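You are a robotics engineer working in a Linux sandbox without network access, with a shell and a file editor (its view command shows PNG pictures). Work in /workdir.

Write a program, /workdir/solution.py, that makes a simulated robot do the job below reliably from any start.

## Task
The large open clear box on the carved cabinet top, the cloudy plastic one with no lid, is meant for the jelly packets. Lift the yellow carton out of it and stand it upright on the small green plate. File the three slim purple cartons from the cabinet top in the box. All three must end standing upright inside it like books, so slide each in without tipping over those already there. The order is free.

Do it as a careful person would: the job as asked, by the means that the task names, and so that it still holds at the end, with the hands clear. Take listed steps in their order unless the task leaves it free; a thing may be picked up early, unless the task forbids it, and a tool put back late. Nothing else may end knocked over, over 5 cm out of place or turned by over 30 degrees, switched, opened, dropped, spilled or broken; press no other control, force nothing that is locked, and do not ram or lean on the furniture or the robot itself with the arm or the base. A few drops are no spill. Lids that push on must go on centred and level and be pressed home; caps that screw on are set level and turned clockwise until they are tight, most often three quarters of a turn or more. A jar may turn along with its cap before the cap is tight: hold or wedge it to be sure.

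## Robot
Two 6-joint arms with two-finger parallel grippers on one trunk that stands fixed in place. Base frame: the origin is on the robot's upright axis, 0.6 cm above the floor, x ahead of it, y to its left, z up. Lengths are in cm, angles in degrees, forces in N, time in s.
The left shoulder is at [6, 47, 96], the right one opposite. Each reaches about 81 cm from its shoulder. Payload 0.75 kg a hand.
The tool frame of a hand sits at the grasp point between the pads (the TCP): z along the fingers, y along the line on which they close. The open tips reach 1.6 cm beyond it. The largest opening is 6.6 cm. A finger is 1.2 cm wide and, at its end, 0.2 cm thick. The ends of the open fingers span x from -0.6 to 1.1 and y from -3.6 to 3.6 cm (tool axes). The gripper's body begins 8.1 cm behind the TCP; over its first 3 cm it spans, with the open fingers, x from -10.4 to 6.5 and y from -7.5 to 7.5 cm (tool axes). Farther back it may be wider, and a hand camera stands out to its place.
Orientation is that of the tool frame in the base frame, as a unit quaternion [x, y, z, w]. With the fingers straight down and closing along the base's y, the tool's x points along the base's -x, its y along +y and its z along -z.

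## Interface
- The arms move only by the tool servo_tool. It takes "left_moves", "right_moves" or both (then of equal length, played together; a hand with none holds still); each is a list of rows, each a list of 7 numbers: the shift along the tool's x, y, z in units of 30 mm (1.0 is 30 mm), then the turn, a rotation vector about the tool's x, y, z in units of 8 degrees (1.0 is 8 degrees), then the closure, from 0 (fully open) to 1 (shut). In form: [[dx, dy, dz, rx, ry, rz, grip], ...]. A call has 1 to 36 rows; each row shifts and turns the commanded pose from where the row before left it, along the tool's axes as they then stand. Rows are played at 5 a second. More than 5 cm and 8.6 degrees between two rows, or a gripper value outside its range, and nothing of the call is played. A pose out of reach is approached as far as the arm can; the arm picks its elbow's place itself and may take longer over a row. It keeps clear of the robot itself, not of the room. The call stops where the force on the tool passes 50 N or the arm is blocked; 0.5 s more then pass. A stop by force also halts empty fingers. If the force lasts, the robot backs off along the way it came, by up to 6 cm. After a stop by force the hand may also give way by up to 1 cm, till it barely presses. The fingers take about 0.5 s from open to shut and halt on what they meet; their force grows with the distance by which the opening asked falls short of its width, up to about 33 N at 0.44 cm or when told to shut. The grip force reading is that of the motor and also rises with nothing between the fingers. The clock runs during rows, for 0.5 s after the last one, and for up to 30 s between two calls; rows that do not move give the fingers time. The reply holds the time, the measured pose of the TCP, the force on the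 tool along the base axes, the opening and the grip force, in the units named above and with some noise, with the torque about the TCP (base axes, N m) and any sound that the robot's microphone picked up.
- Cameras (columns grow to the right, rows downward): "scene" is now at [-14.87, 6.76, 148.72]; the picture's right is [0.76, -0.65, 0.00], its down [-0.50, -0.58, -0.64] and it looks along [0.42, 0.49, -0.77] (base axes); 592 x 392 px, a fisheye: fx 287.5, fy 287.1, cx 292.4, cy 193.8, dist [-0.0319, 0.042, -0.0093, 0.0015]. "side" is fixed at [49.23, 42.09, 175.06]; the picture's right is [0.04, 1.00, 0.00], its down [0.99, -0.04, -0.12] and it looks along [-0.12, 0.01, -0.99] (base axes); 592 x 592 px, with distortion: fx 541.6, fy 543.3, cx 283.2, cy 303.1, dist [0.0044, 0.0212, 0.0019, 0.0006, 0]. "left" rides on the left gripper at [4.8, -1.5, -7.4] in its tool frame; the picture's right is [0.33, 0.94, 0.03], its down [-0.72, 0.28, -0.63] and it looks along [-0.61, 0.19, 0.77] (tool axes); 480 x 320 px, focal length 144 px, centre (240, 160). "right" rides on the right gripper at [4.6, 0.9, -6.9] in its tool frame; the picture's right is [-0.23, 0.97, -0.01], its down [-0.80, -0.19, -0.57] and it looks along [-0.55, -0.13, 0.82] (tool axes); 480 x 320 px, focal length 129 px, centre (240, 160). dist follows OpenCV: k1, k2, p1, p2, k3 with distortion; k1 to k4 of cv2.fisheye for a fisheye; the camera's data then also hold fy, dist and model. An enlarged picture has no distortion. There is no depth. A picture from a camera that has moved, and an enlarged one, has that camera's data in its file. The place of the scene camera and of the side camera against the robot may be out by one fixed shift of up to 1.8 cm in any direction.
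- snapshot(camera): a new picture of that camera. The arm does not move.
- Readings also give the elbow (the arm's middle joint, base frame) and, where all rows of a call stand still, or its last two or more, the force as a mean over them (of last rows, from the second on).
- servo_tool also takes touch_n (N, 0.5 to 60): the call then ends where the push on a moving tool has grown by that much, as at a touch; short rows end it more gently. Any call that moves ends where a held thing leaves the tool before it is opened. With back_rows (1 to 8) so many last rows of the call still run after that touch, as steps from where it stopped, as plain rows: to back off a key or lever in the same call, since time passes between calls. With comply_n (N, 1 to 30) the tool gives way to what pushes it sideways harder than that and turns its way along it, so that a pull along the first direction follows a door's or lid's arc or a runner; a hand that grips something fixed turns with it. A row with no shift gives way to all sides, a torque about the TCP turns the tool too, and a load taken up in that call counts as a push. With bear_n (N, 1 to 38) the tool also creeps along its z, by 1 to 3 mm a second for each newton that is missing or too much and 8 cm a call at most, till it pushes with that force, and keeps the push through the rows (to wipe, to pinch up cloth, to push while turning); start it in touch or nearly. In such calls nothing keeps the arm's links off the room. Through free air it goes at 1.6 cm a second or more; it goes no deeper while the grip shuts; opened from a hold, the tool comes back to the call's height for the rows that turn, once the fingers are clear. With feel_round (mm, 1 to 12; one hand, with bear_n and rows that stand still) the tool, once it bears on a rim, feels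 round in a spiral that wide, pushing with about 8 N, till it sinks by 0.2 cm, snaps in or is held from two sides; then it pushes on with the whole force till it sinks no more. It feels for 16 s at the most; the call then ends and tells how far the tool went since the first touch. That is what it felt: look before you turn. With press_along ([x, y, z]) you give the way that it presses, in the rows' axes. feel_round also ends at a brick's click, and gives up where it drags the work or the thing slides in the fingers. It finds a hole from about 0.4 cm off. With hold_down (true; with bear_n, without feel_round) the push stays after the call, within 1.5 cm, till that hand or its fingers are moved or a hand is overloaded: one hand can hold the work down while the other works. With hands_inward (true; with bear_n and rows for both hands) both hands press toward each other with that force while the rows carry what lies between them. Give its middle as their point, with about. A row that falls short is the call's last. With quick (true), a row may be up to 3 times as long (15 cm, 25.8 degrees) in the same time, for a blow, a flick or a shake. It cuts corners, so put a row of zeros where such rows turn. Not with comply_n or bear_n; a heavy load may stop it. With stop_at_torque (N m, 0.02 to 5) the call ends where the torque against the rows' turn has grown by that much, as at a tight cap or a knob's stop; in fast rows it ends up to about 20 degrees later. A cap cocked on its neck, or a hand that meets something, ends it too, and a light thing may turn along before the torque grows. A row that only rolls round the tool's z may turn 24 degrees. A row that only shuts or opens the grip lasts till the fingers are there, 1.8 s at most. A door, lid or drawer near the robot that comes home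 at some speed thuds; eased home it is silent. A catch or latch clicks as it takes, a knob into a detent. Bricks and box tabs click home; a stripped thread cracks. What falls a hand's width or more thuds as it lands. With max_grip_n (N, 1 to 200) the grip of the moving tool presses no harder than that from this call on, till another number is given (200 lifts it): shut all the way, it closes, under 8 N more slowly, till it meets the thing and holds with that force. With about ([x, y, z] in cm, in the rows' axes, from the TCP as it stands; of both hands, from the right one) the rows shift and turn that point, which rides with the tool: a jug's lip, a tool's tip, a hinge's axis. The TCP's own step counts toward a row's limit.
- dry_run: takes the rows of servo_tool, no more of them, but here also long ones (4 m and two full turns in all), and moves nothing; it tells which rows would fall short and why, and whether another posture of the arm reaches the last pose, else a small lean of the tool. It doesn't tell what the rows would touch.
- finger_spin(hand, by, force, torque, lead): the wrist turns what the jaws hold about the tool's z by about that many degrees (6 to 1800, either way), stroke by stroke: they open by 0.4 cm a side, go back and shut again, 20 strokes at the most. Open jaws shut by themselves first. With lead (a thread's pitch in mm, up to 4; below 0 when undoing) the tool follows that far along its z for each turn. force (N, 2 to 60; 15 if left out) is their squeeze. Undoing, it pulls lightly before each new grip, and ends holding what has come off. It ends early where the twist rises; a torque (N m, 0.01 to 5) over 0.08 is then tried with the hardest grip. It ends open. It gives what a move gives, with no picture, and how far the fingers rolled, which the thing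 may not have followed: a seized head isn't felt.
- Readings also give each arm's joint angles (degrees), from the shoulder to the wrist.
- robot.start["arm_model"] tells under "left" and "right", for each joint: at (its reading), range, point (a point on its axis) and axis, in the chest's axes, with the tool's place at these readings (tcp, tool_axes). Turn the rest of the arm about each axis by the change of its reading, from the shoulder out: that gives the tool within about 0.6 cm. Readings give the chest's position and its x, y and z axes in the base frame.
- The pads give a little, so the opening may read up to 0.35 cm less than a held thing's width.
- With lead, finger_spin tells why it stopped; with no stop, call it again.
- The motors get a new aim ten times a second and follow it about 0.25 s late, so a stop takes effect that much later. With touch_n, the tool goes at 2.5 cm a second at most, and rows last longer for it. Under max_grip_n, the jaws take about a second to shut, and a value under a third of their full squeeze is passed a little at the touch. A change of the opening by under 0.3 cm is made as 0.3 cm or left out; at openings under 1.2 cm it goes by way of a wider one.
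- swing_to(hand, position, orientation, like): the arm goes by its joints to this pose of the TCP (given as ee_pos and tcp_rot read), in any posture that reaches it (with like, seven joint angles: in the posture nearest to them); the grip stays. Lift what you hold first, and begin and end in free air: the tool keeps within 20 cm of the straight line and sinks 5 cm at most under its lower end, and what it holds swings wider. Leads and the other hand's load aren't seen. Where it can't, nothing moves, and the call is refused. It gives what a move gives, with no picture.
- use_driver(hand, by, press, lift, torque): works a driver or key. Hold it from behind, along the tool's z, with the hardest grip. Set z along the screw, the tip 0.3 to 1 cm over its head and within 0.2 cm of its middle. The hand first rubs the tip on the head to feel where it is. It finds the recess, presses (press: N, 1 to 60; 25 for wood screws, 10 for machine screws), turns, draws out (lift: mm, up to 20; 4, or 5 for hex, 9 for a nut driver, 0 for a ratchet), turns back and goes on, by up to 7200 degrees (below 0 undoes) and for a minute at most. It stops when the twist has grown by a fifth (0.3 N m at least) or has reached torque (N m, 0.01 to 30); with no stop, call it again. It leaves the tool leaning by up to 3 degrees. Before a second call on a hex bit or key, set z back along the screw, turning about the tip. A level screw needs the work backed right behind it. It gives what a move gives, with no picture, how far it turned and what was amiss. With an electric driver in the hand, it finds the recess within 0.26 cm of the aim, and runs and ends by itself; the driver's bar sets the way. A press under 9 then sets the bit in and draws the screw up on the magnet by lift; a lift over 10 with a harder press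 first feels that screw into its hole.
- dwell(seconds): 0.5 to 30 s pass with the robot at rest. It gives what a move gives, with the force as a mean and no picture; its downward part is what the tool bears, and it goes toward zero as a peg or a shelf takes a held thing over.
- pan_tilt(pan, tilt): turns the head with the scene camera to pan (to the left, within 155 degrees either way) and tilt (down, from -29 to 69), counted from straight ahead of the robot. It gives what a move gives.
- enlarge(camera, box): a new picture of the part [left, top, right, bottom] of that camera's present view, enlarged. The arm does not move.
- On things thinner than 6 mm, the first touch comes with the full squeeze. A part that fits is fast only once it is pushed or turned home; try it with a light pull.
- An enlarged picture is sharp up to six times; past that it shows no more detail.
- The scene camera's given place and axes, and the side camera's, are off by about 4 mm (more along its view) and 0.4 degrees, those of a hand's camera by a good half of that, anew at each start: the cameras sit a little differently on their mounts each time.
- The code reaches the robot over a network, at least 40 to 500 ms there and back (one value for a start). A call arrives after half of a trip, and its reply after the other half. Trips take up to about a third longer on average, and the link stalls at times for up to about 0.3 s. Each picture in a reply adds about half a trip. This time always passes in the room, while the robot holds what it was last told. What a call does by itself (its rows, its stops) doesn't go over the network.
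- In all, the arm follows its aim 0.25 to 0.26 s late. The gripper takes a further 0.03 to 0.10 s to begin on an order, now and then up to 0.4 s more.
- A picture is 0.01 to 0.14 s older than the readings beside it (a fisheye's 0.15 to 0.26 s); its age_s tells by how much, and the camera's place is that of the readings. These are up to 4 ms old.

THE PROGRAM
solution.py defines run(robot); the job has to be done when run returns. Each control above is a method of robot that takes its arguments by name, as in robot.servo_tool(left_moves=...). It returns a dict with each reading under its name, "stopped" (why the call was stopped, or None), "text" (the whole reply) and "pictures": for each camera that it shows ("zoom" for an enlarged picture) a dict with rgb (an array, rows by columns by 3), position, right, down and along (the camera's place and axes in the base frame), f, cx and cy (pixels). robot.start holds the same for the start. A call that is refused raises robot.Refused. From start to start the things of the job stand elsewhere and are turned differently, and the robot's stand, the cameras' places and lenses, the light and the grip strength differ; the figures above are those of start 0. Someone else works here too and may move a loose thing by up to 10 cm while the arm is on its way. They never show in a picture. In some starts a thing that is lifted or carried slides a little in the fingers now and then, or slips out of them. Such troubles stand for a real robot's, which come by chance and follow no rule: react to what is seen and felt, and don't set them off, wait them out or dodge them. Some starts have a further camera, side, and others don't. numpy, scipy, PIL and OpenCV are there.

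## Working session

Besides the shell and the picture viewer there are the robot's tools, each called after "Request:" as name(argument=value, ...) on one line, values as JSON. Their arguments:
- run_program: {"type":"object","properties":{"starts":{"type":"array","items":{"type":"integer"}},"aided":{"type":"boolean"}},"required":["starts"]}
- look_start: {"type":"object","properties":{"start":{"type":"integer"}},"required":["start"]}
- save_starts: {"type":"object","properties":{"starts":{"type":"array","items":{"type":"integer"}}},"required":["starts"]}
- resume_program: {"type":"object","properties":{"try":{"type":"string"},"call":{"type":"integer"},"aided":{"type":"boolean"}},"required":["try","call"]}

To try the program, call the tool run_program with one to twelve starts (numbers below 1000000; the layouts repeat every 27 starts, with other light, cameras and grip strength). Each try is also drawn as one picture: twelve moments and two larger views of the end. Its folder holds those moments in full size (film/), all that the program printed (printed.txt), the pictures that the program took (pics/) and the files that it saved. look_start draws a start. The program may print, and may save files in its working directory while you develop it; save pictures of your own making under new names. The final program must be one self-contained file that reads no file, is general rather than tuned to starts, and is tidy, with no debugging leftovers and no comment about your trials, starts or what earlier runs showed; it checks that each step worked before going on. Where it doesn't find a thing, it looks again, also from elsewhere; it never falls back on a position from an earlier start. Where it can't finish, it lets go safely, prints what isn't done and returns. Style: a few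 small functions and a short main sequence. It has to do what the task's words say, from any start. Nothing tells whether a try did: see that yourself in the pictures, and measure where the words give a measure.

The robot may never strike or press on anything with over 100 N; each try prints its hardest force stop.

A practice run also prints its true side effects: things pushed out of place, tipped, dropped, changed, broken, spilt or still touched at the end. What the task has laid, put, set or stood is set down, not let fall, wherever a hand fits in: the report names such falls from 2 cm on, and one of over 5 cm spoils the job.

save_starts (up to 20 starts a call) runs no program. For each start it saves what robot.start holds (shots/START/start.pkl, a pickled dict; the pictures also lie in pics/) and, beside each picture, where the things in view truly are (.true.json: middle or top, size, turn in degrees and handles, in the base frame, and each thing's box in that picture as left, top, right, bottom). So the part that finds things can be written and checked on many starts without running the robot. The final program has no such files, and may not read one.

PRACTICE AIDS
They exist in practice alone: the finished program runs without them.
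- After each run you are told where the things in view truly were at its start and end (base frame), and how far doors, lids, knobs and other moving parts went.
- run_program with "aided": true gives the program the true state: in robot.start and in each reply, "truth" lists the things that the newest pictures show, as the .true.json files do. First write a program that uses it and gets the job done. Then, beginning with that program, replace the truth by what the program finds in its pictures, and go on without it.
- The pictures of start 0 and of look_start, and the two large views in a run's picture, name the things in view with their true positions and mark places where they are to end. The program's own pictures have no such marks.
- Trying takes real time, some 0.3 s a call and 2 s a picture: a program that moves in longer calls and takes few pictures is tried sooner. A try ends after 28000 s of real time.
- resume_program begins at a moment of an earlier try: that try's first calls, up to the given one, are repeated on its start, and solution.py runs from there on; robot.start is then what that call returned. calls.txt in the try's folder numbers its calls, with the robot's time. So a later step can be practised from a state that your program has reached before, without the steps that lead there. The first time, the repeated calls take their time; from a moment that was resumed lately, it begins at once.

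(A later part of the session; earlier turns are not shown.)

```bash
            self.follow([frame(shift) @ about(self.aim[:3, 3], turn) @ self.aim], stride)
            miss = goal[:3, 3] - self.pose[:3, 3]
            if abs(miss @ goal[:3, 1]) < 0.2 + rough and norm(miss) < 0.45 + 3 * rough:
                return

    def open(self, width):
        self.closure, self.load = float(np.clip(1 - width / FULL_OPENING, 0, 1)), None
        self.play([np.zeros(6)])

    def shut(self):
        self.closure = 1.0
        self.play([np.zeros(6)] * 2, max_grip_n=GRIP_FORCE)

    def look(self):
        return View(self.robot.snapshot(camera=self.side)["pictures"][self.side])


E
cat > src/e_plan.py <<'E'
# ---------------------------------------------------------------- planning

PITCHES = np.arange(-10.0, 56, 5)
ROLLS = np.arange(-20.0, 21, 4)
RELAY_COST = 6


def grasp_of(carton, pitch, roll=0.0):
    """The hand's pose in the carton's frame; a leaning hand takes hold nearer its own end."""
    back, depth = 0.3 * carton.size[0] * np.sin(np.radians(pitch)), 0.7 + 0.1 * carton.size[2]
    return frame([-back, 0, -depth], tool_turn(0, roll, pitch))


def finger_balls(opening):
    """Balls (x, y, z, radius) along the outside of the wedge-shaped fingers."""
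    along = np.array([0, 1.5, 3, 4.5, 6.5])
    return np.vstack([np.column_stack([x * (0.6 + 0.36 * along), y * (opening / 2 + 0.2 + 0.41 * along),
                                       1.6 - along, 0 * along]) for x, y in grid([-1, 1], [-1, 1])])


def foot_of(carton):
    return grid([-0.5, 0, 0.5], [-0.5, 0.5], [-1]) * carton.size


def clearances(room, things, points, radii=0.0):
    """How far each set of balls stays from the things, from the wall and from the bystanders."""
    nearest = np.min([thing.distance(points) for thing in [DECK, *things]], axis=0)
    return [(gap - radii).min(-1) for gap in (nearest, room.local(points)[..., 1], room.from_bystanders(points))]


def short_of(wanted, value):
    return np.maximum(wanted - value, 0) ** 2


def hand_cost(arm, poses, opening, room, things):
    """How awkward each pose is for an arm: stretched, twisted or close to something; infinite if out of reach."""
    cost = np.full(len(poses), np.inf)
    able = (arm.spare_reach(poses) > 0) & (abs(arm.twist(poses)) < 150) & (norm(arm.wrist(poses)[:, :2]) > 12)
    poses = poses[able]
    if len(poses):
        forearm = arm.shoulder + 12 * UP + (arm.wrist(poses) - 12 * UP)[:, None] * [[0.85], [0.7]]
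        balls = np.concatenate([carry(poses, arm.body[:, :3]), forearm], axis=1)
        near, wall, bystander = clearances(room, things, balls, np.append(arm.body[:, 3], [3.5, 3.5]))
        fingers = clearances(room, things, carry(poses, finger_balls(opening)[:, :3]))
        cost[able] = (short_of(2, arm.spare_reach(poses)) / 4 + short_of(0, arm.spare_reach(raised(poses, 13))) / 8
                      + (arm.twist(poses) / 100) ** 4 + 2 * short_of(1.8, near) + 2 * short_of(2.5, wall)
                      + 0.5 * short_of(3.5, bystander) + 4 * short_of(0.8, fingers[0]) + 0.5 * short_of(2, fingers[2]))
    return cost


def pick_costs(arms, carton, stands, room, things, rolls=ROLLS):
    """The cost of taking a carton from each of the stands, by [arm, pitch, stand, roll]."""
    return np.array([[hand_cost(arm, (stands[:, None] @ grasp_of(carton, pitch, rolls)).reshape(-1, 4, 4),
                                carton.size[1] + 2, room, things).reshape(len(stands), len(rolls))
                      + (rolls / 7) ** 2 + ((pitch - 12) / 25) ** 2 + short_of(pitch, 35) / 150
                      for pitch in PITCHES] for arm in arms])


def place_costs(arms, carton, stands, room, things):
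    """The cost of setting a carton down at each of the stands, by [arm, pitch, stand]."""
    return np.array([[hand_cost(arm, stands @ grasp_of(carton, pitch), carton.size[1] + 1, room, things)
                      for pitch in PITCHES] for arm in arms])


def both_ways(carton):
    return upright(carton.top, carton.yaw + np.array([0, 180]))


def plate_stands(scene, carton):
    """Ways to stand on the plate's middle, and what each costs in room around the purple cartons."""
    top = np.append(scene.plate.top[:2], scene.level + FLOOR["plate"] + carton.size[2])
    stands = upright(top, np.arange(0.0, 360, 10))
    feet = carry(stands, foot_of(carton))
    return stands, sum((short_of(9, other.beside(feet).min(-1)) / 12 for other in scene.purple), np.zeros(len(stands)))


def slot_stands(scene, carton):
    """For each free place in the row of three: ways to stand there across the box, and what each costs in neatness."""
    box = scene.box
    filed = [other for other in scene.purple if other is not carton and box.holds(other)]
    places = sorted((other.top - box.top) @ box.pose[:3, 0] for other in filed)
    end = box.size[0] / 2 + carton.size[1] / 2
    taken = min(combinations((1, 2, 3), len(places)), key=lambda slots: norm((np.array(slots) - 2) * end / 2 - places))
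    shift, skew, way = grid([-1.4, -0.7, 0, 0.7, 1.4], np.arange(-15, 16, 5), [90, 270]).T
    height = scene.level + FLOOR["box"] + carton.size[2] - box.top[2]
    options = []
    for slot in {1, 2, 3} - set(taken):
        along = np.interp(slot, [0, *taken, 4], [-end, *places, end])
        stands = box.pose @ upright(np.column_stack(np.broadcast_arrays(along, shift, height)), way + skew)
        gap = clearances(scene.room, [box, *filed], carry(stands, foot_of(carton)))[0]
        options.append((stands, (skew / 6) ** 2 + (shift / 1.6) ** 2 + 4 * short_of(1.6, gap)))
    return options


def free_stands(scene, carton):
    """Ways to stand on the open cabinet top, each followed by its reverse, and what each costs in room."""
    room, (first, last, front) = scene.room, scene.room.sure
    x, y, yaw, way = grid(np.arange(first + 4, last - 4, 2.5), np.arange(front - 4, 6, -2.0),
                          np.arange(0, 180, 15), [0, 180]).T
    stands = room.pose @ upright(np.column_stack(np.broadcast_arrays(x, y, carton.size[2])), yaw + way)
    feet = carry(stands, foot_of(carton))
    gap = np.min([thing.beside(feet) for thing in [DECK, *scene.without(carton)]]
                 + [room.from_bystanders(feet + UP), room.local(feet)[..., 1]], axis=(0, 2))
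    free = (gap > 2) & (room.local(feet)[..., 1].max(1) < front - 1) & (norm(stands[:, :3, 3] - carton.top) < 60)
    return stands[free], short_of(4.5, gap[free]) / 3


def relay_costs(scene, carton, finishes):
    """Free stands, and for each finish the cost by [arm, pitch, stand] of setting down there and going on from there."""
    stands, extra = free_stands(scene, carton)
    others = scene.without(carton)
    down = place_costs(scene.arms, carton, stands, scene.room, others) + extra + RELAY_COST
    up = pick_costs(scene.arms, carton, stands, scene.room, others, np.zeros(1))[..., 0]
    onward = [(up + finish[..., None]).min((0, 1)).reshape(-1, 2).min(1).repeat(2) for finish in finishes]
    return stands, [down + cost for cost in onward]


def ways_on(scene, carton, holding):
    """For each goal of a carton the cheapest (cost, arm, pitch, stand), where holding is the cost by [arm, pitch]."""
    goals = [plate_stands(scene, carton)] if carton.kind == "yellow" else slot_stands(scene, carton)
    direct = [place_costs(scene.arms, carton, stands, scene.room, scene.without(carton)) + extra for stands, extra in goals]

    def cheapest(costs, stands):
        total = costs + holding[..., None]
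        arm, pitch, stand = np.unravel_index(total.argmin(), total.shape)
        return total.min(), arm, pitch, stands[stand]

    ways = [cheapest(costs, stands) for costs, (stands, _) in zip(direct, goals)]
    if max(way[0] for way in ways) > holding.min() + RELAY_COST:
        stands, relayed = relay_costs(scene, carton, [costs.min(2) for costs in direct])
        if len(stands):
            ways = [min(way, cheapest(costs, stands), key=lambda way: way[0]) for way, costs in zip(ways, relayed)]
    return ways


@dataclass
class Transfer:
    carton: Thing
    arm: Arm
    pitch: float
    roll: float
    stand: np.ndarray
    cost: float


def transfers(scene, carton):
    """The best first transfer of a carton toward each of its goals."""
    costs = pick_costs(scene.arms, carton, both_ways(carton), scene.room, scene.without(carton))
    for cost, arm, pitch, stand in ways_on(scene, carton, costs.min((2, 3))):
        way, roll = np.unravel_index(costs[arm, pitch].argmin(), costs.shape[2:])
        yield Transfer(replace(carton, yaw=carton.yaw + 180 * way), scene.arms[arm], PITCHES[pitch], ROLLS[roll], stand, cost)


def plan(scene, cartons):
    """The easiest transfer of those that together take the cartons to their goals most cheaply."""
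    table = [list(transfers(scene, carton)) for carton in cartons]
    shares = ([row[goal] for row, goal in zip(table, order)] for order in permutations(range(len(table[0])), len(table)))
    share = min(shares, key=lambda share: sum(min(transfer.cost, 1000) for transfer in share))
    dbg("plan", [[round(float(t.cost), 1) for t in row] for row in table])  #DBG
    transfer = min(share, key=lambda transfer: transfer.cost)
    if np.isinf(transfer.cost):
        raise Trouble(f"the {transfer.carton.kind} carton or its place is out of reach")
    return transfer


def route(scene, things, arm, goal):
    """Poses that lead up, across at the lowest height that clears everything, and down to the goal."""
    start = arm.aim
    first, last = tool_angles(start), tool_angles(goal)
    swing = bearing(arm.wrist(goal)) + arm.twist(goal) - bearing(arm.wrist(start)) - arm.twist(start)
    last[0] = first[0] + swing + wrap(last[0] - first[0] - swing)
    balls = np.vstack([arm.body, finger_balls(arm.opening)])
    if arm.load is not None:
        balls = np.vstack([balls, np.pad(arm.load, ((0, 0), (0, 1)))])
    best = None, -np.inf
    for rise in range(0, 27, 2):
        ends = np.array([start[:3, 3], goal[:3, 3]])
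        ends[:, 2] = np.maximum(ends[:, 2], ends[:, 2].min() + rise)
        count = int(max(norm(ends[1] - ends[0]) / 3.6, norm(last - first) / 6.5)) + 2
        poses = frame(np.linspace(*ends, count), tool_turn(*np.linspace(first, last, count).T))
        wall = clearances(scene.room, things, carry(poses, balls[:, :3]), balls[:, 3])[1]
        poses[:, :3, 3] += np.outer(np.maximum(np.linspace(*np.minimum(wall[[0, -1]], 5), count) - wall, 0),
                                    scene.room.pose[:3, 1])
        poses = np.array([arm.leaned(pose) for pose in poses])
        near, _, bystander = clearances(scene.room, things, carry(poses, balls[:, :3]), balls[:, 3])
        merit = min(near.min(), 4.5) + min(bystander.min(), 4.5) - 0.08 * rise
        if merit > best[1]:
            best = poses, merit
    return [*best[0], arm.leaned(goal)]


E
cat > src/f_job.py <<'E'
# ---------------------------------------------------------------- the scene

def around(place, radius):
    return lambda tops: norm(tops[:, :2] - place[:2]) < radius


class Scene:
    """What is known of the cabinet top, in the frame in which the hands are read."""

    def __init__(self, robot):
        self.robot, self.arms = robot, [Arm(robot, "left"), Arm(robot, "right")]
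        self.shift, self.level, self.sizes = np.zeros(3), None, dict(USUAL)
        self.head = self.overview = self.room = self.box = self.plate = self.yellow = None
        self.purple = []

    def without(self, carton=None):
        things = [self.box, self.plate, self.yellow, *self.purple]
        return [thing for thing in things if thing and not (carton and thing.top is carton.top)]

    def turn_head(self, pan):
        self.robot.pan_tilt(pan=float(pan), tilt=50)
        self.head = self.robot.snapshot(camera="scene")["pictures"]["scene"]

    def enlarge(self, angles, span, white=None):
        """The head camera's view around a direction; both are in radians from its axis."""
        middle = np.array([self.head["cx"], self.head["cy"]]) + np.multiply(angles, self.head["f"])
        corners = middle + np.outer([-1, 1], [1, 0.5]) * span * self.head["f"]
        box = np.clip(corners, 0, self.head["rgb"].shape[1::-1]).astype(int).ravel().tolist()
        return View(self.robot.enlarge(camera="scene", box=box)["pictures"]["zoom"], self.shift, white)

    def close_up(self, place, radius):
        local = self.overview.axes @ (place - self.overview.eye)
        angles = unit(local[:2]) * np.arctan2(norm(local[:2]), local[2])
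        return self.enlarge(angles, radius / norm(local), self.overview.white)

    def face_work(self):
        """Turns the head to the yellow carton, and guesses the cabinet's height from how large the cartons look."""
        heights, nearby = np.arange(56.0, 104, 4), around(np.array([45, 0]), 85)
        for pan in (10, 45, -30, 80, -65):
            self.turn_head(pan)
            found = find(self.enlarge([0, 0], 0.66), "yellow", USUAL["yellow"], heights, nearby, 0.05)
            if found:
                self.turn_head(bearing(found[0].top - self.head["position"]) * 0.85 + 0.15 * pan)
                self.overview = self.enlarge([0, 0], 0.66)
                purple = find(self.overview, "purple", USUAL["purple"], found[0].top[2] - np.arange(0, 12, 3), nearby, 0.05)
                if purple:
                    return self.take_measure(purple[0])
        raise Trouble("the cartons are not in view")

    def take_measure(self, carton):
        carton, _ = refine(self.close_up(carton.top - 4 * UP, 16), carton, 0.06)
        scale = (carton.size / USUAL["purple"])[[0, 0, 2]]
        self.sizes = {kind: size * scale for kind, size in USUAL.items()} | {"purple": carton.size}
        self.level = carton.top[2] - carton.size[2]
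        self.rescale(1 / scale[1:].mean(), np.zeros(3))

    def rescale(self, factor, shift):
        """Stretches the scene about the head camera, which can't tell distances by itself, and shifts both."""
        eye = self.overview.eye
        self.level = eye[2] + (self.level - eye[2]) * factor + shift[2]
        self.sizes = {kind: size * factor for kind, size in self.sizes.items()}
        self.shift, self.overview.eye, self.room = self.shift + shift, eye + shift, None

    def on_top(self, tops):
        if self.room is None:
            return norm(tops[:, :2] - self.overview.onto(self.overview.centre[None], self.level)[0, :2]) < 70
        x, y, _ = self.room.local(tops).T
        return (x > self.room.ends[0] - 15) & (x < self.room.ends[1] + 15) & (y > 0) & (y < self.room.sure[2] + 10)

    def gather(self, view):
        """Adds those things that the picture shows and that are still missing."""
        def seek(kind, floor=0.0, stretch=0.0, allowed=self.on_top):
            return find(view, kind, self.sizes[kind], [self.level + floor + self.sizes[kind][2]], allowed, stretch)

        self.yellow = self.yellow or next(iter(seek("yellow", FLOOR["box"])), None)
        self.box = self.box or next(iter(seek("box", stretch=0.02)), None)
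        self.plate = self.plate or next(iter(seek("plate", stretch=0.04)), None)
        for carton in seek("purple"):
            if len(self.purple) < 3 and (view is self.overview or all(norm(carton.top - other.top) > 4 for other in self.purple)):
                self.purple.append(carton)

    def survey(self, fresh=True):
        """Finds everything anew in the head camera's view; the arms should be at rest."""
        if fresh:
            self.overview = self.enlarge([0, 0], 0.66)
        self.box, self.plate, self.yellow, self.purple = None, None, None, []
        self.gather(self.overview)
        if not self.without():
            raise Trouble("nothing of the job is in view")
        for carton in filter(None, [self.yellow, *self.purple]):
            floor = sum(FLOOR[base.kind] for base in (self.box, self.plate) if base and base.holds(carton))
            carton.top = self.overview.onto(self.overview.project(carton.top)[None], self.level + floor + carton.size[2])[0]
        self.room = Room(self.overview, self.level, self.without())
        dbg_scene(self)  #DBG

    def missing(self):
        found = {"the box": self.box, "the plate": self.plate, "the yellow carton": self.yellow,
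                 "a purple carton": len(self.purple) == 3}
        return [name for name, thing in found.items() if not thing]

    def look_round(self):
        """Looks for what the head camera doesn't show with the hand cameras, from over the cabinet's front."""
        first, last = self.room.ends
        for x in np.linspace(last - 20, first + 20, 4):
            place = carry(self.room.pose, np.array([[x, 24, TALLEST + 6]]))[0]
            arm = min(self.arms, key=lambda arm: norm(place - arm.shoulder))
            pose = frame(place, tool_turn(bearing(place - arm.shoulder), 0, 0))
            if self.missing() and arm.spare_reach(pose) > -8 and norm(arm.wrist(pose)[:2]) > 20:
                travel(self, arm, pose)
                self.gather(arm.look())
                travel(self, arm, arm.rest)

    def left_to_do(self):
        """The cartons to move next: the yellow one until it is on the plate, then the purple ones outside the box."""
        if self.yellow and self.plate and norm(self.yellow.top[:2] - self.plate.top[:2]) > 2.5:
            return [self.yellow]
        if not self.box or (self.yellow and self.box.holds(self.yellow)):
            return []
        return [carton for carton in self.purple if not self.box.holds(carton)]

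    def changed(self, view, place, carried):
        """Whether wood has come or gone near a place since the survey, apart from the robot and what it has carried."""
        points = grid(np.arange(-20, 20, 0.4), np.arange(-20, 20, 0.4), [0]).reshape(100, 100, 3) + [*place[:2], self.level]
        before, now = (ndimage.uniform_filter(seen.match("wood", points), 2) for seen in (self.overview, view))
        masked = sum(sample((seen.cover(carried, 2.5) | own_body(seen)) * 1.0, seen.project(points), 1.0)
                     + ndimage.maximum_filter(seen.match("robot", points), 3) for seen in (self.overview, view)) > 0.4
        change = ndimage.binary_opening((abs(before - now) > 0.7) & ~masked, np.ones((2, 2)))
        dbg("changed", change.sum())  #DBG
        return change.sum() > 25


# ---------------------------------------------------------------- handling

def travel(scene, arm, goal, carried=None):
    arm.follow(route(scene, scene.without(carried), arm, goal), 4.8)


def sight(arm, carton, radius, rise):
    """Finds a carton near its known place with the hand camera.

    Gives it and the turn by which the hand truly stands off its reading."""
    view, tcp = arm.look(), arm.pose[:3, 3]
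    heights = carton.top[2] + np.arange(-rise, rise + 0.1, 1.0)
    best = None, None, 1.0
    for guess in islice(search(view, carton.kind, carton.size, heights, around(carton.top, radius)), 4):
        swing = wrap(2 * (guess.yaw - carton.yaw)) / 2

        def model(by):
            return about(tcp, -by[3:]) @ upright(guess.top + by[:3], carton.yaw + swing), carton.size

        by, found, hidden = fit(view, carton.kind, model, [2, 2, 2, 3, 3, 8], (0.9, 0.6, 0.35, 0.2))
        quality = likeness(view, carton.kind, carton.size, model(by)[0]) + found / max(1 - hidden, 0.3)
        quality -= 0.03 * norm(guess.top + by[:3] - carton.top)
        dbg("  sight", guess.top + by[:3] - carton.top, swing - by[5], by[3:5], "q", quality, found, hidden)  #DBG
        if quality > best[2]:
            swing -= by[5]
            offset = np.append(by[3:5], np.clip(-0.8 * swing, -4, 4))
            top = carry(about(tcp, offset[2] * UP - by[5] * UP), (guess.top + by[:3])[None])[0]
            best = replace(carton, top=top, yaw=carton.yaw + swing + offset[2]), offset, quality
    if best[0] is None:
        raise Trouble(f"the {carton.kind} carton is not where it was")
    dbg_sight(best[0], best[1])  #DBG
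    return best[:2]


def gauge(scene):
    """Settles the scene's true distance from the head camera by looking at the yellow carton with a hand camera too."""
    for height, doubt in ((20, 9), (9, 3)):
        carton = scene.yellow
        if carton is None:
            raise Trouble("the yellow carton is not in view")
        arm = min(scene.arms, key=lambda arm: norm(carton.top - arm.shoulder))
        ahead = unit(unit((carton.top - arm.shoulder) * [1, 1, 0]) - scene.room.pose[:3, 1])
        travel(scene, arm, frame(carton.top + height * UP - (3 + 0.5 * height) * ahead, tool_turn(bearing(ahead), 0, 15)))
        seen, offset = sight(arm, carton, doubt + 4, doubt)
        view = scene.close_up(carton.top, 16)
        camera = carry(about(arm.pose[:3, 3], offset) @ arm.pose, arm.body[-4:-3, :3])[0]
        baseline, apparent = camera - view.eye, carton.top - view.eye - (seen.top - camera)
        factor = baseline @ apparent / (apparent @ apparent)
        scene.rescale(factor, baseline - factor * apparent)
        dbg("gauge", factor, scene.shift, scene.level, scene.sizes["purple"], scene.sizes["yellow"])  #DBG
        scene.survey(fresh=False)
    travel(scene, arm, arm.rest)


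def pick(scene, transfer):
    """Takes hold of the carton and lifts it clear of the box's rim."""
    arm, carton = transfer.arm, transfer.carton
    grasp = grasp_of(carton, transfer.pitch, transfer.roll)
    standoff = spin([transfer.roll, 0, 0]).apply([-1 - 5 * np.sin(np.radians(transfer.pitch)), 0, 7])
    arm.closure = float(max(1 - (carton.size[1] + 2.2 + 0.07 * abs(transfer.roll)) / FULL_OPENING, 0))
    travel(scene, arm, carton.pose @ frame(standoff) @ grasp)
    for _ in range(3):
        seen, offset = sight(arm, carton, 3.5, 2)
        if norm(seen.top - transfer.carton.top) > 3 or abs(wrap(seen.yaw - transfer.carton.yaw)) > 12:
            raise Trouble(f"the {carton.kind} carton has been moved")
        goal = seen.pose @ grasp
        goal = about(goal[:3, 3], -offset) @ goal
        if norm(seen.top - carton.top) < 1.5:
            break
        carton = seen
        arm.steer(arm.leaned(frame(seen.pose[:3, :3] @ standoff) @ goal), rough=0.3)
    arm.steer(arm.leaned(frame(seen.pose[:3, :3] @ standoff * 0.68) @ goal))
    arm.steer(goal)
    dbg_look(arm)  #DBG
    arm.shut()
    arm.load = carry(np.linalg.inv(grasp_of(carton, transfer.pitch)), foot_of(carton))
    check_hold(arm, carton)
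    dbg_look(arm)  #DBG
    height = scene.sizes["box"][2] + 4
    arm.follow([arm.leaned(raised(goal, rise)) for rise in np.linspace(2, height, 8)], 2.5)
    check_hold(arm, carton)
    dbg_look(arm)  #DBG


def check_hold(arm, carton):
    if not -0.7 < arm.opening - carton.size[1] < 1.2:
        arm.load = None
        raise Trouble(f"the {arm.side} hand doesn't hold the {carton.kind} carton")


def carry_over(scene, transfer):
    """Carries the carton to above its stand, a new one if things have been moved.

    Gives the hand's pose that will put it on the stand, from how the head camera sees it hang."""
    arm, carton, stand = transfer.arm, transfer.carton, transfer.stand
    grasp = grasp_of(carton, transfer.pitch)
    for _ in range(4):
        over_box = scene.box.beside(stand[:3, 3]) < 0
        travel(scene, arm, raised(stand @ grasp, 4 + scene.box.size[2] * over_box), carton)
        check_hold(arm, carton)
        hanging = arm.pose @ np.linalg.inv(grasp)
        view = scene.close_up(stand[:3, 3] - 2 * UP, 24)
        dbg_look(arm)  #DBG
        if not scene.changed(view, stand[:3, 3], [carton, replace(carton, top=hanging[:3, 3], yaw=bearing(hanging[:3, 0]))]):
            return stand @ np.linalg.inv(seen_hanging(view, carton, hanging)) @ arm.pose
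        travel(scene, arm, arm.rest, carton)
        scene.survey()
        if not (scene.box and scene.plate):
            raise Trouble("the box or the plate is out of sight")
        holding = np.where(np.outer([other is arm for other in scene.arms], PITCHES == transfer.pitch), 0, np.inf)
        cost, _, _, stand = min(ways_on(scene, carton, holding), key=lambda way: way[0])
        if np.isinf(cost):
            break
    raise Trouble(f"there is no place for the {carton.kind} carton")


def seen_hanging(view, carton, expected):
    """The pose of a held carton as the picture shows it, or the expected one if too little of it shows."""
    def model(by):
        return expected @ frame(by[:3], spin(by[3:])), carton.size

    by, found, hidden = fit(view, carton.kind, model, [0.3, 0.6, 0.5, 3, 3, 2], (1.6, 0.9, 0.5, 0.25))
    dbg("  hanging", by, found, hidden)  #DBG
    dbg_hang(expected, model(by)[0], carton)  #DBG
    return model(by)[0] if found > max(0.25, 0.5 * (1 - hidden)) else expected


def set_down(scene, arm, carton, goal):
    """Lowers the carton until it bears on its stand, lets go and draws the hand straight up."""
    height = arm.pose[2, 3] - goal[2, 3]
    arm.steer(arm.leaned(raised(goal, height - 1.5)), rough=0.1)
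    free = arm.lift
    for rise in np.arange(height - 6, 2.4, -4.0):
        arm.steer(arm.leaned(raised(goal, rise)), tries=1)
        free = arm.lift
    arm.steer(arm.leaned(raised(goal, 1.2)), tries=1)
    while arm.lift < free + 3:
        if arm.pose[2, 3] < goal[2, 3] - 3:
            raise Trouble(f"nothing bears the {carton.kind} carton")
        arm.follow([raised(arm.aim, -0.55)], 1)
    dbg("  contact", arm.pose[:3, 3] - goal[:3, 3])  #DBG
    dbg_look(arm)  #DBG
    arm.follow([raised(arm.aim, 0.6 * max(arm.pose[2, 3] - arm.aim[2, 3], 0))], 2)
    arm.open(carton.size[1] + (1.4 if scene.box.beside(goal[:3, 3]) < 0 else 2.4))
    start = arm.pose
    arm.follow([arm.leaned(raised(start, rise)) for rise in np.arange(1.5, 11, 1.5)], 2.5)


def rise_to_rest(arm):
    arm.follow([arm.leaned(frame([-2, 0, 10]) @ arm.aim), arm.rest], 4.8)


def run(robot):
    scene = Scene(robot)
    for arm in scene.arms:
        rise_to_rest(arm)
    scene.face_work()
    scene.survey(fresh=False)
    gauge(scene)
    for _ in range(12):
        scene.survey()
        cartons = scene.left_to_do()
        if not cartons:
            break
        transfer = plan(scene, cartons)
        dbg("TRANSFER", transfer.carton.kind, transfer.carton.top, transfer.carton.yaw, transfer.arm.side, transfer.pitch, transfer.roll, "to", transfer.stand[:3, 3], bearing(transfer.stand[:3, 0]), transfer.cost)  #DBG
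        try:
            pick(scene, transfer)
            set_down(scene, transfer.arm, transfer.carton, carry_over(scene, transfer))
        except Trouble as trouble:
            print("TROUBLE", trouble)
        travel(scene, transfer.arm, transfer.arm.rest)
    print("missing", scene.missing(), "left", len(scene.left_to_do()))
E
cat > e5.py <<'E'
import sys
exec(''.join(open(f'src/{n}.py').read() for n in('a_head','b_see','c_room','d_arm','e_plan','f_job')))
from data import *
from tru import truth,start
import time
np.set_printoptions(precision=1,suppress=True,linewidth=200)
dbg=dbg_scene=lambda *a:None
class Rb: pass
for s,f in surveys().items():
    if sys.argv[1:] and str(s) not in sys.argv[1:]:continue
    L=load(f);l=[l for l in L if l[0]=='wide'][0];T=truth(s%27)
    rb=Rb();rb.start=start(s%27);sc=Scene(rb)
    g=lambda n:[t for t in T if t['name'].startswith(n) and len(t['size'])==3]
    j=g('jelly')[0];sc.level=j['foot_top_z'][0];k=np.array(j['size'])[[0,0,2]]/USUAL['purple'][[0,0,2]]
    sc.sizes={a:b*k for a,b in USUAL.items()};sc.overview=View(l[2]);t0=time.time();sc.survey(False);t1=time.time()
    sc.rescale(1,np.append(g('dried')[0]['centre'][:2]-sc.yellow.top[:2],0));sc.survey(False)
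    out=[f'{s} {sc.missing()} q{min(t.quality for t in sc.purple):.2f} {sc.box.quality:.2f} {sc.plate.quality:.2f} {t1-t0:.1f}s'];tm=0
    for i in range(10):
        c=sc.left_to_do()
        if not c:break
        t0=time.time()
        try:t=plan(sc,c)
        except Trouble as e: out.append(str(e));break
        tm=max(tm,time.time()-t0)
        th=[x for x in sc.without() if x.top is t.carton.top][0]
        th.top=t.stand[:3,3].copy();th.yaw=bearing(t.stand[:3,0])
        w='B%+.0f'%(wrap(2*(th.yaw-sc.box.yaw-90))/2) if sc.box.holds(th) else 'P' if sc.plate.holds(th) else 'R(%.0f,%.0f)'%tuple(th.top[:2])
        out.append(f'{th.kind[0]}{t.arm.side[0].upper()} p{t.pitch:.0f} r{t.roll:.0f} {w} c{t.cost:.1f}')
    print(' | '.join(out),f'{tm:.1f}s')
E
python3 e5.py
```

```text
Traceback (most recent call last):
  File "/workdir/e5.py", line 22, in <module>
    try:t=plan(sc,c)
          ~~~~^^^^^^
  File "<string>", line 657, in plan
  File "<string>", line 650, in transfers
  File "<string>", line 621, in ways_on
  File "<string>", line 584, in slot_stands
NameError: name 'combinations' is not defined
```

```bash
cd /workdir && ls && wc -l src/* && cat src/a_head.py src/b_see.py
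```

```text
data.py
e1.py
e2.py
e3.py
e4.py
e5.py
lib0.py
mont.py
pics
runs
shots
solution.py
src
start0
tmp
tru.py
  134 src/a_head.py
  202 src/b_see.py
   65 src/c_room.py
  100 src/d_arm.py
  191 src/e_plan.py
  304 src/f_job.py
  996 total
"""Stands the yellow carton on the green plate and files the three purple cartons in the clear box.

Every round looks at the cabinet top afresh, plans the next transfer and carries it out. A carton
that no arm can take all the way is stood on a free spot first. Lengths are in cm, angles in degrees.
"""
from dataclasses import dataclass, replace
from itertools import islice, permutations

import cv2
import numpy as np
from scipy import ndimage
from scipy.optimize import least_squares
from scipy.spatial.transform import Rotation

UP = np.array([0.0, 0.0, 1.0])
SIDES = np.array([[1.0, 0, 0], [0, 1, 0], [-1, 0, 0], [0, -1, 0]])

# Usual length, width and height of the things; the pictures give the sizes at hand.
USUAL = {"purple": np.array([8.0, 3.0, 11.2]), "yellow": np.array([11.0, 4.0, 16.3]),
         "box": np.array([21.4, 15.4, 11.8]), "plate": np.array([15.5, 15.5, 1.6])}
# The cartons' print: a band round the head and a hem on the broad faces, in shares of the height from the top.
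BANDS = {"purple": "cream", "yellow": "green"}
BAND_TOP, BAND_FOOT, HEM = 0.015, 0.21, 0.94
FLOOR = {"box": 0.45, "plate": 0.9}  # over the cabinet top
TALLEST = 26  # taken for a bystander whose top can't be made out
GRIP_FORCE = 15
FULL_OPENING = 6.6


class Trouble(Exception):
    """A step did not go as it should."""


# ---------------------------------------------------------------- geometry

def frame(place=(0, 0, 0), turn=None):
    """Poses as 4 x 4 matrices, from places and a Rotation."""
    axes = np.eye(3) if turn is None else turn.as_matrix()
    pose = np.zeros(np.broadcast_shapes(np.shape(place)[:-1], axes.shape[:-2]) + (4, 4))
    pose[..., :3, :3], pose[..., :3, 3], pose[..., 3, 3] = axes, place, 1
    return pose


def spin(vector):
    return Rotation.from_rotvec(vector, degrees=True)


def upright(place, yaw):
    return frame(place, spin(np.multiply.outer(yaw, UP)))


def about(pivot, vector):
    """The turn by a rotation vector about a point."""
    return frame(pivot, spin(vector)) @ frame(-pivot)


def carry(pose, points):
    """Points given in the frame of one or many poses, in the base frame."""
    return points @ np.swapaxes(pose[..., :3, :3], -1, -2) + pose[..., None, :3, 3]


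def turn_of(pose):
    return Rotation.from_matrix(pose[..., :3, :3]).as_rotvec(degrees=True)


def norm(vector):
    return np.linalg.norm(vector, axis=-1)


def unit(vector):
    return vector / (norm(vector)[..., None] + 1e-9)


def grid(*values):
    """Every combination of the values, one to a row."""
    return np.stack(np.meshgrid(*values, indexing="ij"), -1).reshape(-1, len(values)).astype(float)


def wrap(angle):
    return (angle + 180) % 360 - 180


def bearing(vector):
    return np.degrees(np.arctan2(vector[..., 1], vector[..., 0]))


def ramp(value, low, high):
    return np.clip((value - low) / (high - low), 0, 1)


@dataclass(eq=False)
class Thing:
    """An upright block, known by the middle of its top."""
    kind: str
    top: np.ndarray
    yaw: float
    size: np.ndarray

    @property
    def pose(self):
        return upright(self.top, self.yaw)

    def corners(self):
        if self.kind == "plate":
            return carry(self.pose, ring(16) * self.size / 2)
        return carry(self.pose, grid([-0.5, 0.5], [-0.5, 0.5], [0, -1]) * self.size)

    def holds(self, other):
        return self.beside(other.top) < 0

    def beside(self, points):
        """How far points lie outside the ground plan; below zero inside it."""
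        local = (points - self.top) @ self.pose[:3, :2]
        if self.kind == "plate":
            return norm(local) - self.size[0] / 2
        beyond = abs(local) - self.size[:2] / 2
        return norm(np.maximum(beyond, 0)) + np.minimum(beyond.max(-1), 0)

    def distance(self, points):
        """How far points are from the thing; of the box only the walls count."""
        aside, above = self.beside(points), points[..., 2] - self.top[2]
        if self.kind == "box":
            aside = abs(aside + 0.2) - 0.2
        return np.where((aside > 0) & (above > 0), np.hypot(aside, above), np.maximum(aside, above))


def ring(count):
    angles = np.arange(count) * 2 * np.pi / count
    return np.column_stack([np.cos(angles), np.sin(angles), np.zeros(count)])


DECK = Thing("deck", np.array([-10.0, 0, 83.5]), 0.0, np.array([56.0, 121, 4]))  # the robot's own platform


# ---------------------------------------------------------------- seeing

class View:
    """An undistorted picture with its camera, and how well each pixel matches each colour."""

    def __init__(self, picture, shift=0.0, white=None):
        self.eye = np.array(picture["position"]) + shift
        self.axes = np.array([picture["right"], picture["down"], picture["along"]])
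        self.focal, self.centre = picture["f"], np.array([picture["cx"], picture["cy"]]) - 0.5
        self.rgb = cv2.GaussianBlur(np.asarray(picture["rgb"], np.float32), (0, 0), 0.7)
        red, green, blue = np.log(self.rgb + 4).transpose(2, 0, 1)
        tones = np.dstack([(red + green + blue) / 3, red - green, blue - green])
        if white is None:
            plain = tones[norm(tones[..., 1:]) <= max(0.4, norm(tones[..., 1:]).min())]
            white = np.median(plain[plain[:, 0] >= np.percentile(plain[:, 0], 70)], axis=0)
        self.white = white
        self.colours = colour_maps(*(tones - white).transpose(2, 0, 1))

    def project(self, points):
        local = (points - self.eye) @ self.axes.T
        return local[..., :2] / np.maximum(local[..., 2:], 0.1) * self.focal + self.centre

    def onto(self, pixels, height):
        """Where the rays of pixels meet a level plane."""
        rays = np.column_stack([(pixels - self.centre) / self.focal, np.ones(len(pixels))]) @ self.axes
        return self.eye + rays * (height - self.eye[2]) / np.minimum(rays[:, 2:], -1e-3)

    def match(self, colour, points, outside=0.0):
        return sample(self.colours[colour], self.project(points), outside)

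    def cover(self, things, margin):
        """The pixels that things take up, with a margin in cm."""
        mask = np.zeros(self.rgb.shape[:2], np.uint8)
        for thing in things:
            grown = replace(thing, top=thing.top + margin * UP * (thing.kind != "plate"), size=thing.size + 2 * margin)
            cv2.fillConvexPoly(mask, cv2.convexHull(self.project(grown.corners()).round().astype(np.int32)), 1)
        return mask > 0


def sample(image, pixels, outside=0.0):
    return ndimage.map_coordinates(image, [pixels[..., 1], pixels[..., 0]], order=1, cval=outside)


def colour_maps(light, red, blue):
    """Matches from 0 to 1, from the logarithms of brightness, redness and blueness against the wall's."""
    bright = ramp(light, -0.95, -0.6)
    return {"purple": ramp(blue, 0.17, 0.35) * ramp(red, 0.03, 0.13),
            "yellow": ramp(-blue, 0.35, 0.55) * ramp(red, -0.05, 0.07) * ramp(-red, -0.6, -0.45) * ramp(light, -1.5, -1.2),
            "cream": ramp(light - red, -1.35, -1.1) * ramp(-blue, -0.22, -0.08) * ramp(blue, -0.55, -0.4),
            "green": ramp(-red, 0.15, 0.3),
            "plate": bright * ramp(-red, 0.04, 0.08) * ramp(-blue, 0.01, 0.07) * ramp(red, -0.4, -0.3),
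            "box": bright * ramp(blue, -0.08, 0.0) * ramp(-blue, -0.3, -0.2) * ramp(-red, -0.15, -0.08),
            "wall": bright * ramp(-np.hypot(red, blue), -0.25, -0.15),
            "wood": (1 - bright) * ramp(red, 0.1, 0.18) * ramp(-blue, -0.15, -0.05) * ramp(blue, -0.6, -0.45),
            "robot": ramp(-light, 0.75, 0.95) * ramp(-abs(red), -0.16, -0.1) * ramp(-abs(blue - 0.07), -0.22, -0.15)}


def likeness(view, kind, size, poses):
    """How well the picture agrees with a thing at each of the poses: 1 at best."""
    def mean(colour, points, weights=None):
        points = carry(poses, points)
        seen = (1 - 0.9 * view.match("robot", points, 1.0)) * (1 if weights is None else weights) + 1e-6
        return (view.match(colour, points) * seen).sum(-1) / seen.sum(-1)

    if kind == "plate":
        rim = ring(20) * size / 2
        return mean(kind, np.vstack([0.88 * rim, 0.5 * rim[::2]])) - mean(kind, 1.12 * rim)
    normals = np.repeat(SIDES, [3, 6, 3, 6], axis=0)
    shares = np.concatenate([np.linspace(-0.3, 0.3, 3), np.linspace(-0.42, 0.42, 6)] * 2)
    rim = (normals / 2 + shares[:, None] * np.cross(UP, normals)) * size
    eye = carry(np.linalg.inv(poses), view.eye[None])
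    facing = np.maximum((unit(eye - rim) * normals).sum(-1) - 0.15, 0)
    if kind == "box":
        outline = rim - (facing > 0)[..., None] * size[2] * UP
        return (mean(kind, outline - 0.9 * normals) + mean(kind, rim - size[2] / 2 * UP, facing)) / 2 \
            - 0.5 * mean(kind, outline + 0.9 * normals)
    face = grid(np.linspace(-0.43, 0.43, 6), [-0.33, 0, 0.33], [0]) * size
    unbanded = 1 - mean(BANDS[kind], rim - BAND_FOOT / 2 * size[2] * UP, facing)
    return mean(kind, face) - 0.6 * mean(kind, rim + 0.6 * normals) - 0.6 * unbanded * ramp(facing.max(-1), 0, 0.2)


def search(view, kind, size, heights, allowed):
    """Likely places of a thing with its top at one of the heights and where allowed, the best first."""
    pixels = np.argwhere(ndimage.binary_erosion(view.colours[kind] > 0.5))[:, ::-1]
    step, spread = (0.5, [0]) if kind in BANDS else (1.0, np.arange(-6, 7, 3))
    tops = []
    for height in heights:
        cells = np.unique(np.round(view.onto(pixels, height)[:, :2] / step), axis=0)
        cells = np.unique((cells[:, None] + grid(spread, spread)).reshape(-1, 2), axis=0)
        tops.append(np.column_stack([cells * step, np.full(len(cells), height)]))
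    tops = np.vstack(tops)
    tops = tops[allowed(tops)]
    if not len(tops):
        return
    yaws = [0.0] if kind == "plate" else np.arange(0.0, 180, 10)
    scores = np.array([likeness(view, kind, size, upright(tops, yaw)) for yaw in yaws])
    while scores.max() > 0.35:
        yaw, place = np.unravel_index(scores.argmax(), scores.shape)
        yield Thing(kind, tops[place], yaws[yaw], size)
        scores[:, norm(tops - tops[place]) < 0.8 * size[1]] = 0


def edges(kind, size, eye):
    """Short strokes along the borders of a thing's colour as seen from an eye, in shares of its size.

    In a picture each stroke has the colour on its left."""
    if kind == "plate":
        rim = ring(120) / 2
        return np.stack([rim, np.roll(rim, -1, axis=0)], 1)
    facing = (unit(eye - SIDES * size / 2) * SIDES).sum(-1)
    lines = []
    for index, side in enumerate(SIDES):
        first, last = (side - np.cross(UP, side)) / 2, (side + np.cross(UP, side)) / 2
        if facing[index] <= 0:
            lines.append((first, last))
        elif kind == "box":
            lines.append((first - UP, last - UP))
        else:
            upper, lower, foot = np.outer([BAND_TOP, BAND_FOOT, HEM if side[1] else 1], UP)
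            if facing[index] > 0.12:
                lines += [(first - upper, last - upper), (last - lower, first - lower), (first - foot, last - foot)]
            if facing[index - 1] <= 0:
                lines.append((first - lower, first - foot))
            if facing[(index + 1) % 4] <= 0:
                lines.append((last - foot, last - lower))
    shares = np.linspace(0.12, 0.86, 14)[:, None, None] + [[0], [0.02]]
    return np.concatenate([start + shares * (end - start) for start, end in lines])


def trace(view, kind, strokes, reach):
    """Seeks the colour's border across each stroke: where it is, the normals, and where it was found or hidden."""
    ends = view.project(strokes)
    outward = unit(ends[:, 1] - ends[:, 0]) @ [[0, 1], [-1, 0]]
    span = np.clip(reach * view.focal / norm(strokes[:, 0] - view.eye), 1.5, 40)[:, None]
    offsets = np.arange(-span.max() - 3, span.max() + 3.1, 0.5)
    pixels = ends.mean(1)[:, None] + offsets[:, None] * outward[:, None]
    colour, robot = sample(view.colours[kind], pixels), sample(view.colours["robot"], pixels, 1.0)
    contrast = norm(np.stack([np.gradient(sample(view.rgb[..., c], pixels), axis=1) for c in range(3)], -1))[:, 5:-5]
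    drop = (colour[:, :-10] - colour[:, 10:]) * (1 - robot[:, 10:])
    strength = np.maximum(drop, 0) * contrast * ramp(-abs(offsets[5:-5]) / span, -1.3, 0)
    rows, peak = np.arange(len(strokes)), strength.argmax(1)
    near = contrast ** 4 * (abs(np.arange(contrast.shape[1]) - peak[:, None]) <= 3) + 1e-9
    offset = (near * offsets[5:-5]).sum(1) / near.sum(1)
    found = (drop[rows, peak] > 0.4) & (strength[rows, peak] > 0) & (abs(offset) <= span[:, 0])
    hidden = ~found & (robot[:, abs(offsets) <= 3].max(1) > 0.5)
    return ends.mean(1) + offset[:, None] * outward, outward, found, hidden


def fit(view, kind, model, spread, reaches=(0.9, 0.5, 0.25)):
    """Fits model(changes) -> (pose, size) to the picture; spread is how large each change is likely to be.

    Gives the changes, and the shares of the borders that were found and that the robot hides."""
    spread = np.array(spread, float)

    def placed(scaled):
        pose, size = model(scaled * spread)
        return carry(pose, strokes * size)

    def misfit(scaled):
        gaps = ((view.project(placed(scaled).mean(1)) - border) * outward).sum(-1)[found]
        return np.concatenate([np.sign(gaps) * np.sqrt(np.log1p((gaps / slack) ** 2)) * slack, scaled])

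    scaled = np.zeros(len(spread))
    for reach in reaches:
        pose, size = model(scaled * spread)
        strokes = edges(kind, size, carry(np.linalg.inv(pose), view.eye[None]))
        border, outward, found, hidden = trace(view, kind, placed(scaled), reach)
        slack = max(0.6, 0.25 * reach * view.focal / norm(pose[:3, 3] - view.eye))
        scaled = least_squares(misfit, scaled, method="lm", max_nfev=200).x
    return scaled * spread, found.mean(), hidden.mean()


def refine(view, thing, stretch=0.0):
    """The thing fitted to the picture in place, yaw and, by about the share stretch, size; and the share found."""
    def changed(by):
        sizes = by[[3, 3, 5]] if thing.kind == "plate" else by[3:]
        return Thing(thing.kind, thing.top + [by[0], by[1], 0], thing.yaw + by[2], thing.size * (1 + sizes))

    def model(by):
        return changed(by).pose, changed(by).size

    by, found, _ = fit(view, thing.kind, model, [1, 1, 8, *np.broadcast_to(stretch, 3)],
                       (0.9, 0.5, 0.25) if thing.kind in BANDS else (1.6, 0.8, 0.4))
    return changed(by), found


def find(view, kind, size, heights, allowed, stretch=0.0):
    """The upright things of a kind that the picture shows, the clearest first."""
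    rated = []
    for guess in islice(search(view, kind, size, heights, allowed), 10):
        thing, found = refine(view, guess, stretch)
        rated.append((likeness(view, kind, thing.size, thing.pose) + found, thing))
    things = []
    for quality, thing in sorted(rated, key=lambda pair: -pair[0]):
        own = view.cover([thing], 0) & (view.colours[kind] > 0.5)
        unexplained = (own & ~view.cover(things, 0.2)).sum() > 0.3 * own.sum()
        if quality > 0.85 and unexplained and all(other.beside(thing.top) > 0.35 * size[1] for other in things):
            things.append(thing)
            thing.quality = quality  #DBG
    return things
```

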